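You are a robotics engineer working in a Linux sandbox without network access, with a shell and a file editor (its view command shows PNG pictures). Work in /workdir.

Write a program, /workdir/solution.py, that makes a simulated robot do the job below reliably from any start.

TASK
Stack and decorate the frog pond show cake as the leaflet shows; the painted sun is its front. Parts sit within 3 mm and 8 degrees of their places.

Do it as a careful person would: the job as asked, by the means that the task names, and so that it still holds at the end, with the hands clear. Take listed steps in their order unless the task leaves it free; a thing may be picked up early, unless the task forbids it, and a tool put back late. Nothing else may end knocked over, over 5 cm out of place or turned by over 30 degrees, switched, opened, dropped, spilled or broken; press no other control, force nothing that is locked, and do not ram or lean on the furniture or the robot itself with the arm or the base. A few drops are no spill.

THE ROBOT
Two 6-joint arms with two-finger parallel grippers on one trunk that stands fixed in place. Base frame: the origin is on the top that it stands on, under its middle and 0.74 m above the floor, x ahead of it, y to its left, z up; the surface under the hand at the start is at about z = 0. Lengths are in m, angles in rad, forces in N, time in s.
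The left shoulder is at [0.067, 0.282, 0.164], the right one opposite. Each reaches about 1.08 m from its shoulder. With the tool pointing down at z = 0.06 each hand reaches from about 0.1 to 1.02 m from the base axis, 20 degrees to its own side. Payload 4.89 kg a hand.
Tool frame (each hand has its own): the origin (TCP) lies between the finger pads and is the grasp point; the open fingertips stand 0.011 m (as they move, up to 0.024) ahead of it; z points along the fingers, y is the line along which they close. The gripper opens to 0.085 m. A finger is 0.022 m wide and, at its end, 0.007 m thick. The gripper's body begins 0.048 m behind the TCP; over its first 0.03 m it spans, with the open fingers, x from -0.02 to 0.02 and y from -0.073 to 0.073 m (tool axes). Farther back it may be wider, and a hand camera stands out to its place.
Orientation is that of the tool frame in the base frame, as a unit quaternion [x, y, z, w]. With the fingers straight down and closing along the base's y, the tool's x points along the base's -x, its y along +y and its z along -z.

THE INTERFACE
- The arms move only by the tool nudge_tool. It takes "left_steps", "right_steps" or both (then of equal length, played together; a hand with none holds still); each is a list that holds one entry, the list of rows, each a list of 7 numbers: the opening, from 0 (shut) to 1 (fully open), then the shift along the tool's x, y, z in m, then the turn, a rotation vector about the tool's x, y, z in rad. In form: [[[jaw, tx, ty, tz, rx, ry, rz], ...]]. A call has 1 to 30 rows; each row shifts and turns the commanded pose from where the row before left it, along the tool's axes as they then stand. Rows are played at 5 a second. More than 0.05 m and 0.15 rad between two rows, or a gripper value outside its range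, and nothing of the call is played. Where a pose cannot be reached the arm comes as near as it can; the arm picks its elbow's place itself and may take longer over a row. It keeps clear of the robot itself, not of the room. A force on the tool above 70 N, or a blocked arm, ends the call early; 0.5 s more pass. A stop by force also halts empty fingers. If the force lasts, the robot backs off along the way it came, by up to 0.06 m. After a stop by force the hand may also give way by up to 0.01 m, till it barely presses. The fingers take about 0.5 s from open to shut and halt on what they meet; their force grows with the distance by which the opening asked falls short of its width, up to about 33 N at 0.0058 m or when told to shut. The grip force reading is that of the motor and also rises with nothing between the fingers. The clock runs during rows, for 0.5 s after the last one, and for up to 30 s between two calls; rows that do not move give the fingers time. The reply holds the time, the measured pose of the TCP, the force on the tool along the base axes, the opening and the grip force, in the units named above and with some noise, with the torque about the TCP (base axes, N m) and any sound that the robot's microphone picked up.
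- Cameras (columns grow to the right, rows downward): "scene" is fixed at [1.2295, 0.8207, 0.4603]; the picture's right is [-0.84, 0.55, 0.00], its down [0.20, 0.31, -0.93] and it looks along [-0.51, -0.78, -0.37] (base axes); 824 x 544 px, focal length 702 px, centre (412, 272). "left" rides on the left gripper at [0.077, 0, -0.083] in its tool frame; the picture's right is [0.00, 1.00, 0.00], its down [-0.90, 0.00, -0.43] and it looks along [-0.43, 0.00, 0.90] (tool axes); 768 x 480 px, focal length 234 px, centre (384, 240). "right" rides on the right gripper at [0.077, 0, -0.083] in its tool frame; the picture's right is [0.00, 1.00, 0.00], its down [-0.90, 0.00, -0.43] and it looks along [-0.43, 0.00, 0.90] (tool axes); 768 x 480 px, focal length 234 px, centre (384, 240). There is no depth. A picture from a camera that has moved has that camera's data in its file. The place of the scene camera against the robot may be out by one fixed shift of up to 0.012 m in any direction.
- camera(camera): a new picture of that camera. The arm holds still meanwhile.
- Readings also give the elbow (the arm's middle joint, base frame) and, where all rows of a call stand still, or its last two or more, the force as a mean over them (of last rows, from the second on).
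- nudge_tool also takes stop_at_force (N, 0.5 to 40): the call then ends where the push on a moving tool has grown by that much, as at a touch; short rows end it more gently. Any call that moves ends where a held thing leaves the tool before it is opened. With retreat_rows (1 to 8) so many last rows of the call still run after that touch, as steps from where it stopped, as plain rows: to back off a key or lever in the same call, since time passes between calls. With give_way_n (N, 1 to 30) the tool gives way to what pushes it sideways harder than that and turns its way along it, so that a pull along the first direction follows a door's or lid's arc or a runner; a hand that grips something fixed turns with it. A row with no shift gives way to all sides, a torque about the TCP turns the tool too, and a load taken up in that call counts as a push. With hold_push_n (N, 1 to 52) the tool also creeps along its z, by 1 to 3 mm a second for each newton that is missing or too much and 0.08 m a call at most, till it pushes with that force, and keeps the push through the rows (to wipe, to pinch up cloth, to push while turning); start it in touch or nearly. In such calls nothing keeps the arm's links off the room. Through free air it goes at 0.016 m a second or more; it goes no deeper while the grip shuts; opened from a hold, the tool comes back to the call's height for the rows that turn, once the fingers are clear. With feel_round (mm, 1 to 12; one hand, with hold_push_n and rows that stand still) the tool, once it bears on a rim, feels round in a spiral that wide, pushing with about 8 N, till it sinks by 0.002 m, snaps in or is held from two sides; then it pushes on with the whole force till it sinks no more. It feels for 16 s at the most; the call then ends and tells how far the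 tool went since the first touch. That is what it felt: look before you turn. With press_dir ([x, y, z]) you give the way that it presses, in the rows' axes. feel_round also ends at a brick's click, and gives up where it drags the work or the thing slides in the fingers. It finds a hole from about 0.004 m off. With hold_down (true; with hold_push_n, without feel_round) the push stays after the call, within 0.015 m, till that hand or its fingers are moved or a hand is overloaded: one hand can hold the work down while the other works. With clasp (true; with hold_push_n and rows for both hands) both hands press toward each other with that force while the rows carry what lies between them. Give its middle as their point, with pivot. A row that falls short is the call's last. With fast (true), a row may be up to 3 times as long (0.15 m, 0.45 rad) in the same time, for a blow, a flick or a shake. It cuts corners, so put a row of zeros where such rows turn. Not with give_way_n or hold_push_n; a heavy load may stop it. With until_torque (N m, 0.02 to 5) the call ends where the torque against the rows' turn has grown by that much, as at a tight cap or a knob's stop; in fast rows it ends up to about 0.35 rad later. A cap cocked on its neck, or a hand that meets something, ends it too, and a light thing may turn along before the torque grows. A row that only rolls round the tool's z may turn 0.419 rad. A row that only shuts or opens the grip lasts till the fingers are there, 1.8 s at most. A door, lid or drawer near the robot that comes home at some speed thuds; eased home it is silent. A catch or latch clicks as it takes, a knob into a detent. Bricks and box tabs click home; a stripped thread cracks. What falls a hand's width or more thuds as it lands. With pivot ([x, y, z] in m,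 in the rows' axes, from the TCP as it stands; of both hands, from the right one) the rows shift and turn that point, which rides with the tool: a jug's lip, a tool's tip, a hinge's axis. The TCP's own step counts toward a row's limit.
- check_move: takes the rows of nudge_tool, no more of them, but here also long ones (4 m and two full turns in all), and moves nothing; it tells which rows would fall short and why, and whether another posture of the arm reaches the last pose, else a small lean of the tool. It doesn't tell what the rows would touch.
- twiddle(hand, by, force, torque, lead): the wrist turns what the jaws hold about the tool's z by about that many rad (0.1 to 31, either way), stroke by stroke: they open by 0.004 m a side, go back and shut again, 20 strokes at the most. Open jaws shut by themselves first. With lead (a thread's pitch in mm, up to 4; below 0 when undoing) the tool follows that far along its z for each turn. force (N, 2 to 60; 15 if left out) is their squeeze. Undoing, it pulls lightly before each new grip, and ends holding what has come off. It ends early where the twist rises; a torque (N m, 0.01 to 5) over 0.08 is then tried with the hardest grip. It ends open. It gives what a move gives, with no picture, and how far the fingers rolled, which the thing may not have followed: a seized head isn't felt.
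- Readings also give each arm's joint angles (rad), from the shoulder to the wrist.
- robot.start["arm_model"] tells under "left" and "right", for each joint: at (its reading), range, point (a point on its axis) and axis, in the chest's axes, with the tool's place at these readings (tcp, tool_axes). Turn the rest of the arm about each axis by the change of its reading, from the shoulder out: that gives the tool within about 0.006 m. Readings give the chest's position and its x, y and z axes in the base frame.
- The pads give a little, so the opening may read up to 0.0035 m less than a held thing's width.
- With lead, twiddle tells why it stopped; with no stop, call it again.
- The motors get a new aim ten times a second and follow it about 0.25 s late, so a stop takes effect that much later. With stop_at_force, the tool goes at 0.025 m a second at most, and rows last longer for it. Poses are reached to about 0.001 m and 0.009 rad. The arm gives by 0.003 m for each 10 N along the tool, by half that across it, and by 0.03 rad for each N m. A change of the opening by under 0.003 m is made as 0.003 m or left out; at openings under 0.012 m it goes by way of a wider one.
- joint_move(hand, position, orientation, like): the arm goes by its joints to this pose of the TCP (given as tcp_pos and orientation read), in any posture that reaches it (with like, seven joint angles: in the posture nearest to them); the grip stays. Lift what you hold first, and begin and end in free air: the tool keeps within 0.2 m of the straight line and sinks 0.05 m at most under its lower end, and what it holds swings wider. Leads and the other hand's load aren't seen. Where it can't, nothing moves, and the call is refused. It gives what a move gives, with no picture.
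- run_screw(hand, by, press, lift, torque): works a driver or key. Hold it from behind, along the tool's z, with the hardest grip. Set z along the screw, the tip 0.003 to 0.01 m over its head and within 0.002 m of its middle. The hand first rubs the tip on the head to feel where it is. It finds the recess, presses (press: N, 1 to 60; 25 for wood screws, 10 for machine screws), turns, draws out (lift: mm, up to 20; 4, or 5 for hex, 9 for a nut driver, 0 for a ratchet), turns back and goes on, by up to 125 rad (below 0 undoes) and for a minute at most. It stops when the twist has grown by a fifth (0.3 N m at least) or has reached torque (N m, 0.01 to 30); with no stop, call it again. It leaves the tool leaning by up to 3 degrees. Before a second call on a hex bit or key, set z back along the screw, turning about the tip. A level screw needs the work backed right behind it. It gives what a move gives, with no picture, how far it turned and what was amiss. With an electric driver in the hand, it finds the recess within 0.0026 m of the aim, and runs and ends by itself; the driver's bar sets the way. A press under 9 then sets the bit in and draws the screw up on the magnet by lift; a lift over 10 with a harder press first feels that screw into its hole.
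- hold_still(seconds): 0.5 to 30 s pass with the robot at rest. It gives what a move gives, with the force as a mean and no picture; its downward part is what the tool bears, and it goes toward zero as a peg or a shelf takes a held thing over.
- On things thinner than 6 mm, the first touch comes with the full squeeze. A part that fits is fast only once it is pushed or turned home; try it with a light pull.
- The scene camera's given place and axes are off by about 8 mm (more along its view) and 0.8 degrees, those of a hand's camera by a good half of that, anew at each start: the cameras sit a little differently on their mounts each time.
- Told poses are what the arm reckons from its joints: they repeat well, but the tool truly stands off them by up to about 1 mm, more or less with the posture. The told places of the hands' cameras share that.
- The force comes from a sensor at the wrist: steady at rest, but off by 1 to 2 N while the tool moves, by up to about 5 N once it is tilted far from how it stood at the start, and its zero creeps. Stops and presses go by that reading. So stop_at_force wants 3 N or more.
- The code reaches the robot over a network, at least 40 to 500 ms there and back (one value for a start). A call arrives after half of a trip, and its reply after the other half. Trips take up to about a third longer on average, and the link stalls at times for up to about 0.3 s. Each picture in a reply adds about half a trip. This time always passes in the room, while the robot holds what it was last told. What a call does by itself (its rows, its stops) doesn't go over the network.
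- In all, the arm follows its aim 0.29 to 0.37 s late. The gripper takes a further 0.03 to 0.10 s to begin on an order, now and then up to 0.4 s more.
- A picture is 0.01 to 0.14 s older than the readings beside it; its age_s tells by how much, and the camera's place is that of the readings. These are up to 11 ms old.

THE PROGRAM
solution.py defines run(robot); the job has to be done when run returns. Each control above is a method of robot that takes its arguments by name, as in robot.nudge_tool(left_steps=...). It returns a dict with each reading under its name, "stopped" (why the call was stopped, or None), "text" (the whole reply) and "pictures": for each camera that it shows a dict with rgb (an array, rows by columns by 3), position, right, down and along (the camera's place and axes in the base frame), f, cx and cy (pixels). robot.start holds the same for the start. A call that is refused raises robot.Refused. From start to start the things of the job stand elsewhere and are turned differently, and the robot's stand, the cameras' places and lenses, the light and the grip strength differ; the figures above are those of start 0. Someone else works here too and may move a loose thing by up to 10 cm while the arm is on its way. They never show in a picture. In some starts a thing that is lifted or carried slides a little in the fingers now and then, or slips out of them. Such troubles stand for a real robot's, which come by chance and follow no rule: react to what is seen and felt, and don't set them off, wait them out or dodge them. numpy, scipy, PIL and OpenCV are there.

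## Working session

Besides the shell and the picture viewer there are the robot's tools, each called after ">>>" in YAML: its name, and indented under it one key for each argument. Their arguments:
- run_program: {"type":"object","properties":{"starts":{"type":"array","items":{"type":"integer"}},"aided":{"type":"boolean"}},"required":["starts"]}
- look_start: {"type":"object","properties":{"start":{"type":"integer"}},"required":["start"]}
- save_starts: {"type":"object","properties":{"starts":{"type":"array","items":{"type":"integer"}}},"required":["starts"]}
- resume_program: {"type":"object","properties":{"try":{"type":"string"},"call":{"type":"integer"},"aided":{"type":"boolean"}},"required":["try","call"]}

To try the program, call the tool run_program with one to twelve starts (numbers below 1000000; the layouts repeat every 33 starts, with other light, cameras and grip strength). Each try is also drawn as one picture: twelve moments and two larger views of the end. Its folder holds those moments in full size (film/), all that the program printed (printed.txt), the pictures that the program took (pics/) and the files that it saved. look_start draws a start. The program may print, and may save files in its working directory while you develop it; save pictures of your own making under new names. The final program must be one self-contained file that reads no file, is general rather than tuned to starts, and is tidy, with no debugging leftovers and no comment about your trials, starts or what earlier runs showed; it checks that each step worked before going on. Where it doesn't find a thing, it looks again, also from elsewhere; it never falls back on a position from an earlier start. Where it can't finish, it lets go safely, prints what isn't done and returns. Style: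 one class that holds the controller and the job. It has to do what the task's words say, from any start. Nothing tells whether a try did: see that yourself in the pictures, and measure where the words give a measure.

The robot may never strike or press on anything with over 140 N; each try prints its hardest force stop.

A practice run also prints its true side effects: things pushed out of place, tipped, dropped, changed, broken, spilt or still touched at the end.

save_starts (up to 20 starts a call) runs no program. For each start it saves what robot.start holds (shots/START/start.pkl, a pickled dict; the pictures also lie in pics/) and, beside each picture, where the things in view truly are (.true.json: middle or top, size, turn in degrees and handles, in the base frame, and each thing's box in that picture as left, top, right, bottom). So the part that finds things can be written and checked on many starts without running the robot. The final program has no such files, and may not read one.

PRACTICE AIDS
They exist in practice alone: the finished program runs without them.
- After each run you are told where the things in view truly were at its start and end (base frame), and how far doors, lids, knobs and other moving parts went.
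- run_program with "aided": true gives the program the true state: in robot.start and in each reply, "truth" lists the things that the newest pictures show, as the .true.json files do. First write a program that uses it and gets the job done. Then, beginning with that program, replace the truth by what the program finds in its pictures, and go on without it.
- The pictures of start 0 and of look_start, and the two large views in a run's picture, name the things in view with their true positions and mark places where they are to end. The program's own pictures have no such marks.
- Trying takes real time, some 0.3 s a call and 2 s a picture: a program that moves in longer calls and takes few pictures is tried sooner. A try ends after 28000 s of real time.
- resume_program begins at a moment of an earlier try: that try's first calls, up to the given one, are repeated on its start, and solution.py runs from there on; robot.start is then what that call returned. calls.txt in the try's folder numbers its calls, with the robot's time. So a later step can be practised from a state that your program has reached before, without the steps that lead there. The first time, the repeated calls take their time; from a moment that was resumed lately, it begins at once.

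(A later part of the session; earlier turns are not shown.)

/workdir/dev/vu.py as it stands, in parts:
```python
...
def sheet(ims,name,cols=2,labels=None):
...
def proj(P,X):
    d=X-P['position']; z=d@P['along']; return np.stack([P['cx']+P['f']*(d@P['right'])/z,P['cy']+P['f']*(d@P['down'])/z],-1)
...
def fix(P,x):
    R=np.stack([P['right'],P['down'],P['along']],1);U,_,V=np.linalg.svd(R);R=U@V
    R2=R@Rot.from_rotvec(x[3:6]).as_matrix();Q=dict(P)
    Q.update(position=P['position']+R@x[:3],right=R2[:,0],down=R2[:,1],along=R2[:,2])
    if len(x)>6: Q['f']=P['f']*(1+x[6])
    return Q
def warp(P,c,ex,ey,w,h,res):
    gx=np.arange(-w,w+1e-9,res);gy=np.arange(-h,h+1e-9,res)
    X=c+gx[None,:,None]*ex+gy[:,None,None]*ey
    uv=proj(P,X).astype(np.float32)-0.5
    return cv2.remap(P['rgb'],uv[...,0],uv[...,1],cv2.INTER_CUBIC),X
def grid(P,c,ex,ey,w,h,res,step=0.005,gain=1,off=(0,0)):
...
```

View /workdir/v/a.png

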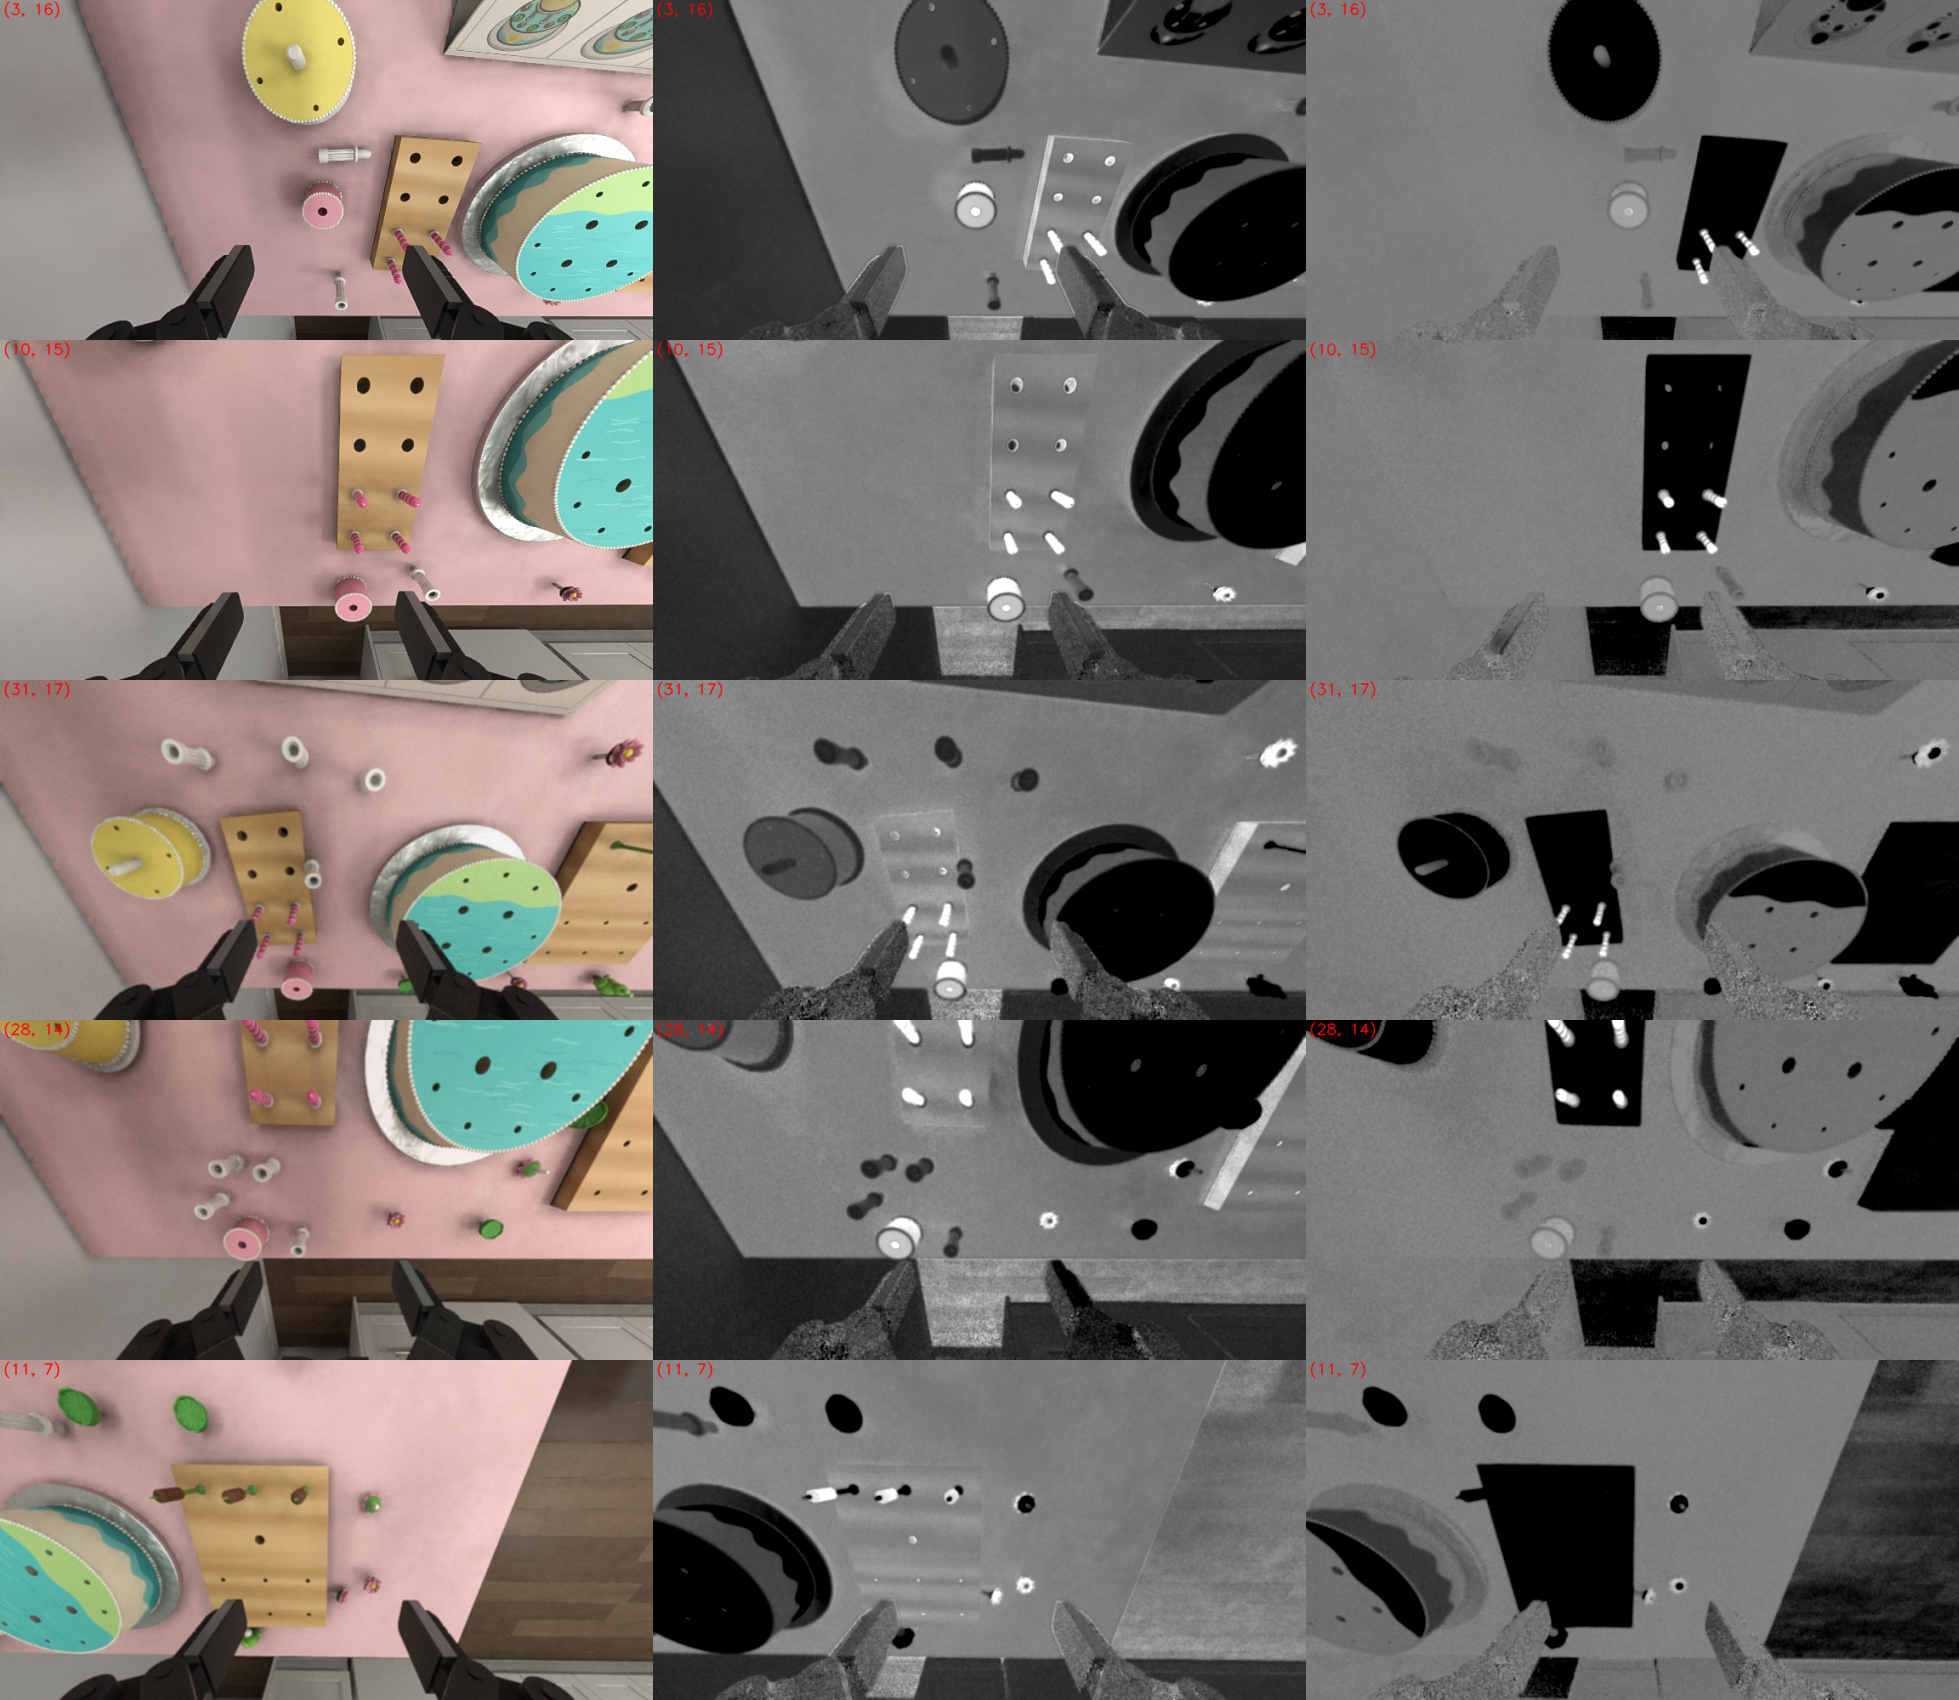

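```bash
cd /workdir/dev; cat > meas.py <<'E'
from vu import *
from scipy.optimize import least_squares
a=np.radians([45,135,225,315,0,180,216,252,288,324,58,90,122]);r=np.array([.0396]*4+[.077]*9)
H=np.stack([r*np.cos(a),r*np.sin(a)],1);hr=np.array([.0062]*4+[.0032]*9)
def world(H,k):
    c,s=np.cos(k[3]),np.sin(k[3]);return np.c_[k[0]+c*H[:,0]-s*H[:,1],k[1]+s*H[:,0]+c*H[:,1],np.full(len(H),k[2])]
def cal(L,k):
    x=np.zeros(6);k=np.array(k)
    for it in range(3):
        obs=[]
        for i,P in enumerate(L):
            Q=fix(P,x)
            for j,X in enumerate(world(H,k)):
                w=0.015 if it==0 else hr[j]+0.004
                im,XX=warp(Q,X,np.array([1.,0,0]),np.array([0,1.,0]),w,w,0.0003)
                g=im[...,1].astype(float);bg=np.percentile(g,70)
                if bg<100 or (g[[0,-1]].min()<0.6*bg or g[:,[0,-1]].min()<0.6*bg): continue
                m=g<0.68*bg
                if m.sum()<50: continue
                obs.append((i,j,proj(Q,XX[m].mean(0))))
        def res(p):
            W=world(H,p[6:]);Qs=[fix(P,p[:6]) for P in L]
            return np.concatenate([proj(Qs[i],W[j])-uv for i,j,uv in obs])
        s=least_squares(res,np.r_[x,k],loss='soft_l1',x_scale='jac');x=s.x[:6];k=s.x[6:]
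    print(len(obs),np.sqrt(np.mean(s.fun**2)).round(2),(x[:3]*1e3).round(2),np.degrees(x[3:]).round(2),k[:3].round(4),np.degrees(k[3]).round(2))
    return x,k
if __name__=='__main__':
    out={}
    for s,k in{1:(.651,.05,-5),3:(.783,.048,90),10:(.775,.032,92),11:(.778,.057,16),13:(.758,.033,87),16:(.735,.055,90),28:(.694,.049,86),31:(.607,.063,83)}.items():
        L=pickle.load(open(f'../runs/005_start{s}/log.pkl','rb'));k=[k[0],k[1],.08,np.radians(k[2])];print(s,k,L[-1])
        xl,_=cal(L[1:5],k);xr,_=cal(L[10:14],k)
        out[s]=[fix(P,xl) for P in L[:9]]+[fix(P,xr) for P in L[9:18]]
    pickle.dump(out,open('fixed.pkl','wb'))
    X=np.array([1.,0,0]);Y=np.array([0,1.,0])
    F=out[10]
    ims=[grid(F[8],np.array([.8,.3,.024]),Y,X,.11,.14,.0004,step=.01),grid(F[15],np.array([.8,-.21,.024]),Y,X,.08,.14,.0004,step=.01),
      grid(out[3][16],np.array([.689,-.256,.0105]),X,-Y,.02,.045,.00013,step=.005)]
    sheet(ims,'a',3)
E
python3 meas.py
```

```text
1 [0.651, 0.05, 0.08, np.float64(-0.08726646259971647)] {'K': array([0.67163043, 0.06115909, 0.        ])}
49 0.11 [-3.06  1.96 -6.55] [0.35 0.28 0.16] [0.6517 0.05   0.0819] -5.09
46 0.1 [-4.55  4.71  5.59] [-0.11  0.42  0.11] [0.6515 0.0492 0.0821] -5.04
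3 [0.783, 0.048, 0.08, np.float64(1.5707963267948966)] {'K': array([0.79176047, 0.02473927, 0.        ])}
48 0.4 [-4.35  2.68 -9.78] [0.15 0.06 1.31] [0.7829 0.0491 0.0797] 88.88
49 0.1 [-0.48 -0.75  5.96] [ 0.2  -0.34  0.25] [0.7835 0.0492 0.0821] 89.41
10 [0.775, 0.032, 0.08, np.float64(1.6057029118347832)] {'K': array([0.83446219, 0.07404043, 0.        ])}
37 0.08 [-0.66 -1.62  7.37] [-0.08 -0.31  0.15] [0.7742 0.0309 0.0812] 91.86
31 0.12 [ 4.3  -3.45  7.14] [0.12 0.04 0.2 ] [0.7745 0.0308 0.0831] 92.02
11 [0.778, 0.057, 0.08, np.float64(0.2792526803190927)] {'K': array([0.78949418, 0.0233657 , 0.        ])}
46 0.11 [1.48 1.2  8.65] [-0.3   0.3  -0.48] [0.778  0.0575 0.0809] 15.66
49 0.12 [ 1.67 -3.81  2.4 ] [-0.49 -0.15 -0.25] [0.7787 0.057  0.0822] 15.48
13 [0.758, 0.033, 0.08, np.float64(1.5184364492350666)] {'K': array([0.78966744, 0.08359739, 0.        ])}
43 0.11 [0.92 0.03 5.32] [-0.59 -0.12 -0.37] [0.7582 0.034  0.0825] 86.94
43 0.12 [-3.63  3.   -3.72] [ 0.57  0.41 -0.22] [0.7584 0.0333 0.0821] 87.22
16 [0.735, 0.055, 0.08, np.float64(1.5707963267948966)] {'K': array([0.7597963 , 0.05109018, 0.        ])}
50 0.09 [ 3.69  1.71 -3.81] [-0.18 -0.16  0.13] [0.7344 0.0558 0.082 ] 90.07
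48 0.09 [ 2.26  0.25 -0.89] [0.07 0.35 0.01] [0.7348 0.0559 0.082 ] 90.15
28 [0.694, 0.049, 0.08, np.float64(1.5009831567151235)] {'K': array([0.74156567, 0.05818843, 0.        ])}
45 0.13 [2.57 5.62 2.16] [-0.35 -0.16  0.09] [0.693  0.0489 0.0815] 85.74
46 0.06 [  1.71  -1.97 -12.26] [-0.11 -0.87  0.45] [0.6933 0.0496 0.0824] 85.51
31 [0.607, 0.063, 0.08, np.float64(1.4486232791552935)] {'K': array([0.60452719, 0.07543721, 0.        ])}
51 0.14 [ 0.27 -0.   -5.72] [-0.08 -0.24 -0.34] [0.6083 0.0629 0.0817] 83.51
48 0.14 [ 0.58  1.15 -2.86] [ 0.22 -0.32 -0.05] [0.6076 0.0625 0.0832] 83.46
```

View /workdir/v/a.png

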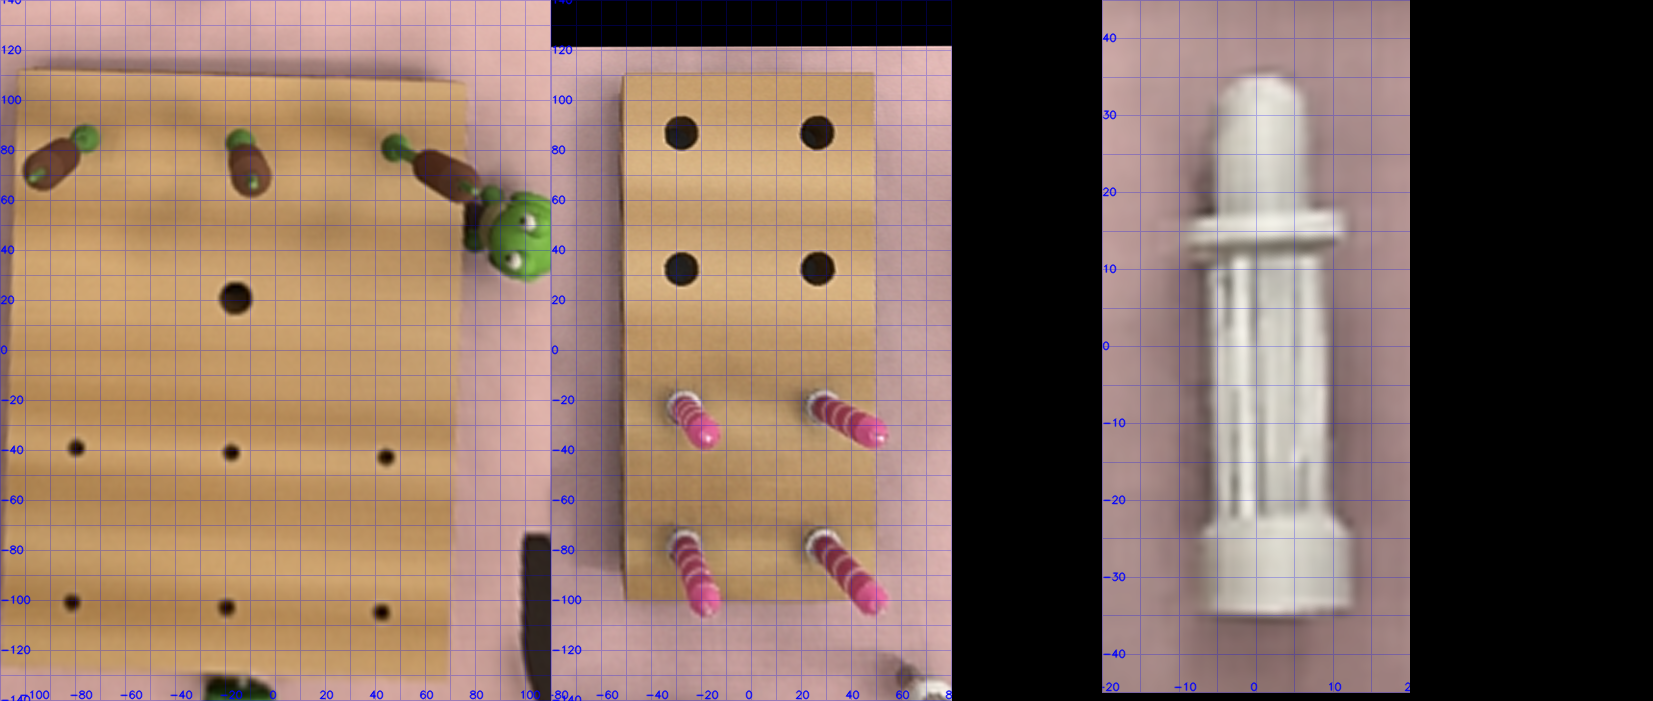

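```bash
cd /workdir/dev; mkdir -p src; cat > src/00_head.py <<'E'
"""Stacks and decorates the frog pond show cake.

Each hand camera is first calibrated on the holes in the cake. Parts are found by fitting
drawn models to colour mattes, and every move is checked against a model of the table.
A part's frame has its origin at the tip of its peg and its z axis pointing up the part.
"""
from types import SimpleNamespace as Record

import cv2
import numpy as np
from scipy import ndimage
from scipy.optimize import least_squares
from scipy.spatial.transform import Rotation

MM = 0.001
X, Y, Z = np.eye(3)
HANDS = {"left": 1, "right": -1}
OPEN = 0.085

E
cat > src/10_geom.py <<'E'
# ---------------------------------------------------------------- geometry

def unit(v):
    return v / np.linalg.norm(v)


def turn(vector):
    """Matrix of a rotation vector."""
    return cv2.Rodrigues(np.asarray(vector, float))[0]


def turn_of(matrix):
    """Rotation vector of a matrix."""
    return Rotation.from_matrix(matrix).as_rotvec()


def angle_between(u, v):
    return np.arctan2(np.linalg.norm(np.cross(u, v)), u @ v)


def swing(u, v):
    """The least rotation that takes direction u to direction v."""
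    axis = np.cross(u, v)
    if np.linalg.norm(axis) < 1e-9:
        axis = np.cross(u, X if abs(u[0]) < 0.9 else Y)
    return turn(unit(axis) * angle_between(u, v))


def pose(position=(0, 0, 0), rotation=np.eye(3)):
    matrix = np.eye(4)
    matrix[:3, :3], matrix[:3, 3] = rotation, position
    return matrix


def inverse(frame):
    return pose(-frame[:3, :3].T @ frame[:3, 3], frame[:3, :3].T)


def carry(frame, points):
    """Points given in a frame, in the frame's parent."""
    return np.asarray(points) @ frame[:3, :3].T + frame[:3, 3]


def shifted(frame, shift):
    return pose(frame[:3, 3] + shift, frame[:3, :3])


def backed(frame, distance):
    """A tool pose drawn back along its own axis."""
    return shifted(frame, -distance * frame[:3, 2])


def heading(frame):
    return np.arctan2(frame[1, 0], frame[0, 0])


def level(angle):
    """The level direction at this angle from x."""
    return np.array([np.cos(angle), np.sin(angle), 0.0])


def pointing_down(yaw):
    return turn(Z * yaw) @ np.diag([-1.0, 1.0, -1.0])


def line(start, end, step=0.045, turn_step=0.135):
    """Poses on the straight way from one pose to another, without the first."""
    spin = turn_of(start[:3, :3].T @ end[:3, :3])
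    way = end[:3, 3] - start[:3, 3]
    count = 1 + int(max(np.linalg.norm(way) / step, np.linalg.norm(spin) / turn_step))
    return [pose(start[:3, 3] + way * t, start[:3, :3] @ turn(spin * t))
            for t in np.arange(1, count + 1) / count]


def ring(radius, height, count=24):
    angles = np.arange(count) * 2 * np.pi / count
    return np.stack([radius * np.cos(angles), radius * np.sin(angles), np.full(count, height)], 1)


def solid(frame, half, colours=()):
    """A box (three half sizes) or an upright cylinder (radius, half height) about a frame."""
    half = np.array(half, float)
    if len(half) == 2:
        corners = np.vstack([ring(half[0], -half[1]), ring(half[0], half[1])])
    else:
        corners = half * (2 * np.indices((2, 2, 2)).reshape(3, -1).T - 1)
    return Record(frame=frame, half=half, colours=colours, corners=carry(frame, corners),
                  reach=np.linalg.norm(half))


def distance_to(body, points):
    """Signed distance of points from a solid."""
    local = (points - body.frame[:3, 3]) @ body.frame[:3, :3]
    if len(body.half) == 2:
        local = np.stack([np.hypot(local[..., 0], local[..., 1]), local[..., 2]], -1)
    out = np.abs(local) - body.half
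    return np.linalg.norm(np.maximum(out, 0), axis=-1) + np.minimum(out.max(-1), 0)


def clearance(balls, bodies, cap=0.03):
    """Least distance of balls (x, y, z, radius) from solids, up to a cap."""
    points, radii = balls[:, :3], balls[:, 3]
    low, high = points.min(0), points.max(0)
    margin = cap + radii.max()
    least = cap
    for body in bodies:
        middle = body.frame[:3, 3]
        if np.linalg.norm(middle - np.clip(middle, low, high)) < body.reach + margin:
            least = min(least, (distance_to(body, points) - radii).min())
    return least


def balls_at(frame, balls):
    return np.column_stack([carry(frame, balls[:, :3]), balls[:, 3]])


def chain(start, end, radius, count):
    return np.column_stack([np.linspace(start, end, count), np.full(count, radius)])


E
cat > src/20_robot.py <<'E'
# ---------------------------------------------------------------- the arms' shape

SHOULDER = np.array([0.06, 0.42, 0.164])
UPPER_ARM, FOREARM, WRIST_SIDE, WRIST_LINK, TOOL_LENGTH = 0.425, 0.392, 0.134, 0.1, 0.242
CAMERA_IN_TOOL = np.array([0.077, 0.0, -0.083])


def joints_for(hand, tool):
    """Elbow-up posture for a tool pose, or None.

    It is given as the arm's bearing, the upper arm's lean, the elbow's bend,
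    the wrist's pitch, its turn to the side and its roll.
    """
    side, along = HANDS[hand], tool[:3, 2]
    wrist = tool[:3, 3] - TOOL_LENGTH * along - SHOULDER * (1, side, 1)
    radius = np.hypot(wrist[0], wrist[1])
    if radius < 0.25:
        return None
    bearing = np.arctan2(wrist[1], wrist[0]) + side * np.arcsin(WRIST_SIDE / radius)
    ahead, across = level(bearing), level(bearing + np.pi / 2)
    sideways = np.arcsin(np.clip(along @ across, -1, 1))
    pitch = np.arctan2(-along @ ahead, -along[2])
    link = ahead * np.cos(pitch) - Z * np.sin(pitch)
    out, up = (wrist - WRIST_LINK * link) @ ahead, (wrist - WRIST_LINK * link)[2]
    cosine = (out ** 2 + up ** 2 - UPPER_ARM ** 2 - FOREARM ** 2) / (2 * UPPER_ARM * FOREARM)
    if not -0.9 < cosine < 0.985:
        return None
    bend = np.arccos(cosine)
    lean = np.arctan2(out, up) - np.arctan2(FOREARM * np.sin(bend), UPPER_ARM + FOREARM * cosine)
    roll = np.arctan2(tool[:3, 1] @ link, -tool[:3, 0] @ link)
    joints = np.array([bearing, lean, bend, pitch, sideways, roll])
    return joints if within_limits(joints) else None


def within_limits(joints):
    _, lean, bend, pitch, sideways, roll = joints
    return abs(roll) < 2.88 and abs(sideways) < 1.3 and -0.3 < lean + bend - pitch < 3.9


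def arm_at(hand, joints):
    """The tool's pose in a posture, and balls that fill the arm."""
    bearing, lean, bend, pitch, sideways, roll = joints
    side = HANDS[hand]
    ahead, across = level(bearing), level(bearing + np.pi / 2)
    inward = -side * across
    shoulder = SHOULDER * (1, side, 1)
    elbow = shoulder + UPPER_ARM * (ahead * np.sin(lean) + Z * np.cos(lean))
    cuff = elbow + FOREARM * (ahead * np.sin(lean + bend) + Z * np.cos(lean + bend))
    link = ahead * np.cos(pitch) - Z * np.sin(pitch)
    along = np.cos(sideways) * (-Z * np.cos(pitch) - ahead * np.sin(pitch)) + np.sin(sideways) * across
    knuckle = cuff + WRIST_SIDE * inward
    wrist = knuckle + WRIST_LINK * link
    across_tool = np.cross(link, along)
    x_axis = -link * np.cos(roll) + across_tool * np.sin(roll)
    tool = pose(wrist + TOOL_LENGTH * along, np.column_stack([x_axis, np.cross(along, x_axis), along]))
    balls = np.vstack([
        chain(shoulder + 0.138 * inward, elbow + 0.138 * inward, 0.052, 22),
        chain(elbow + 0.027 * inward, elbow + 0.147 * inward, 0.058, 5),
        chain(elbow + 0.007 * inward, cuff + 0.007 * inward, 0.042, 14),
        chain(cuff - 0.013 * inward, knuckle, 0.043, 6),
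        chain(knuckle - 0.015 * link, wrist, 0.043, 5),
        chain(wrist - 0.02 * along, wrist + 0.115 * along, 0.043, 7)])
    return tool, balls


def tip_reach(gap):
    """How far the fingertips stand ahead of the TCP at an opening."""
    return np.sqrt(0.0575 ** 2 - (gap / 2 - 0.0057) ** 2) - 0.033


def gripper_blocks(gap):
    """The gripper as sheared blocks: x range, front and rear (y, y, z), point spacing, margin."""
    inner, tip = gap / 2 / MM, tip_reach(gap) / MM
    crank = np.array([62, -np.interp(gap, (0, 0.035, OPEN), (64, 73, 88))])
    fingers = [
        ((-11, 11), (inner, inner + 7.5, tip), (inner, inner + 7.5, tip - 37), 5, 0),
        ((-9, 9), (inner + 7.5, inner + 12, tip - 6), (inner + 7.5, inner + 13, tip - 37), 6, 0),
        ((-14, 14), (inner, inner + 14, tip - 37), (inner, inner + 32, tip - 46), 7, 1),
        ((-17, 17), (inner, inner + 32, tip - 46), (7, crank[0] + 6, crank[1]), 10, 1)]
    blocks = fingers + [(x, (-a[0], -a[1], a[2]), (-b[0], -b[1], b[2]), step, margin)
                        for x, a, b, step, margin in fingers]
    return blocks + [
        ((-20, 20), (-24, 24, -48), (-44, 44, -90), 14, 1),
        ((-30, 30), (-30, 30, -100), (-30, 30, -125), 20, 4),
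        ((-57, -33), (-19, 19, -83), (-19, 19, -125), 14, 3),
        ((62, 94), (-14, 14, -84), (-14, 14, -116), 16, 3)]


def block_points(block, dense):
    """Points over a gripper block's skin, or only its corners."""
    x, front, rear, step, _ = block
    sizes = x[1] - x[0], max(abs(front[1] - front[0]), abs(rear[1] - rear[0])), front[2] - rear[2]
    counts = [2 + int(size / step - 0.01) if dense else 2 for size in sizes]
    share = np.indices(counts).reshape(3, -1).T / (np.array(counts) - 1)
    u, v, w = share[np.any(share % 1 == 0, axis=1)].T
    near, far, depth = np.outer(front, 1 - w) + np.outer(rear, w)
    return np.column_stack([x[0] + u * (x[1] - x[0]), near + v * (far - near), depth]) * MM


@lru_cache(maxsize=None)
def gripper_balls(gap_mm):
    parts = [(block_points(block, True), block[4] * MM) for block in gripper_blocks(gap_mm * MM)]
    return np.vstack([np.column_stack([points, np.full(len(points), margin)]) for points, margin in parts])


E
sed -i 's/^from types import/from functools import lru_cache\nfrom types import/' src/00_head.py
cat src/00_head.py src/10_geom.py src/20_robot.py > core.py
python3 - <<'E'
from core import *
import pickle,time
np.set_printoptions(precision=3,suppress=True)
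L=pickle.load(open('../runs/004_start0/log.pkl','rb'))
for i in (3,12,20,25,27):
    P=L[i];h=P['hand'];st=P['state']
    T=pose(st[h+'_tcp_pos'],Rotation.from_quat(st[h+'_orientation']).as_matrix())
    t=time.time();q=joints_for(h,T);T2,b=arm_at(h,q);print(q,st[h+'_joint angles'],abs(T2-T).max(),time.time()-t)
print(gripper_balls(30).shape,tip_reach(.085),tip_reach(.03),tip_reach(0))
# chroma of things
from vu import *
F=pickle.load(open('fixed.pkl','rb'))
def ch(P,X,r=1):
    im=P['rgb'].astype(np.float32)+4
    a=np.log(im[...,0]/im[...,1]);b=np.log(im[...,2]/im[...,1])
    m=(a>0.1)&(a<0.4)&(abs(b)<0.15)&(im[...,1]>100);a0,b0=np.median(a[m]),np.median(b[m]);l0=np.median(im[m].mean(-1))
    u,v=proj(P,np.array(X)).astype(int);s=np.s_[v-r:v+r+1,u-r:u+r+1]
    return np.array([np.median(a[s])-a0,np.median(b[s])-b0,np.median(im[s].mean(-1))/l0]).round(2)
for s,i,n,X in[(3,16,'yellow',(.62,-.305,.065)),(31,17,'yellow',(.524,-.37,.065)),(3,16,'smalltop',(.756,-.3,.046)),(28,14,'smalltop',(.918,-.25,.046)),(3,16,'wood',(.72,-.15,.028)),(31,8,'wood',(.6,.33,.024)),(3,16,'bank',(.715,.03,.082)),(31,8,'bank',(.55,.06,.082)),(3,16,'teal',(.783,.048,.082)),(31,8,'teal',(.607,.063,.082)),(28,5,'pad',(.904,.13,.027)),(11,7,'pad',(.589,.262,.027)),(31,8,'pad',(.366,.324,.027)),(10,8,'frog',(.74,.375,.03)),(10,8,'rush',(.718,.285,.08))]:
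    print(n,ch(F[s][i],X))
E
```

```text
[-0.319  0.657  1.195 -0.     0.002 -2.414] [0.319, 0.656, 0.0, 1.197, 1.854, 1.573, 2.414] 3.3306690738754696e-16 0.001010894775390625
[-0.432  0.874  0.81   0.17   0.401 -0.417] [0.431, 0.874, 0.0, 0.81, 1.515, 1.972, 0.419] 1.1102230246251565e-16 0.0002675056457519531
[ 0.44   0.381  2.037  0.585 -0.815  2.312] [-0.44, 0.382, 0.0, 2.035, 1.831, 0.756, -2.313] 3.469446951953614e-16 0.00023674964904785156
[-0.191  0.074  2.067 -0.298  0.41  -0.757] [-0.19, 0.073, 0.0, 2.066, 2.436, 1.162, -0.756] 2.220446049250313e-16 0.00021958351135253906
[-0.045  0.162  1.551  0.107  1.129 -1.684] [-0.045, 0.161, 0.0, 1.552, 1.611, 0.442, -1.681] 3.3306690738754696e-16 0.00021719932556152344
(1090, 4) 0.011181557238286656 0.023742929074907652 0.0242167807552994
yellow [-0.11 -0.61  1.01]
yellow [-0.12 -0.45  0.88]
smalltop [0.15 0.06 1.02]
smalltop [0.14 0.06 1.16]
wood [-0.   -0.31  0.99]
wood [ 0.01 -0.35  0.79]
bank [-0.34 -0.35  1.29]
bank [-0.37 -0.46  0.85]
teal [-0.73 -0.02  1.16]
teal [-0.92 -0.03  0.72]
pad [-0.75 -0.72  0.6 ]
pad [-0.73 -0.72  0.55]
pad [-0.75 -0.72  0.54]
frog [ 0.18 -0.22  0.22]
rush [ 0.12 -0.35  0.35]
```

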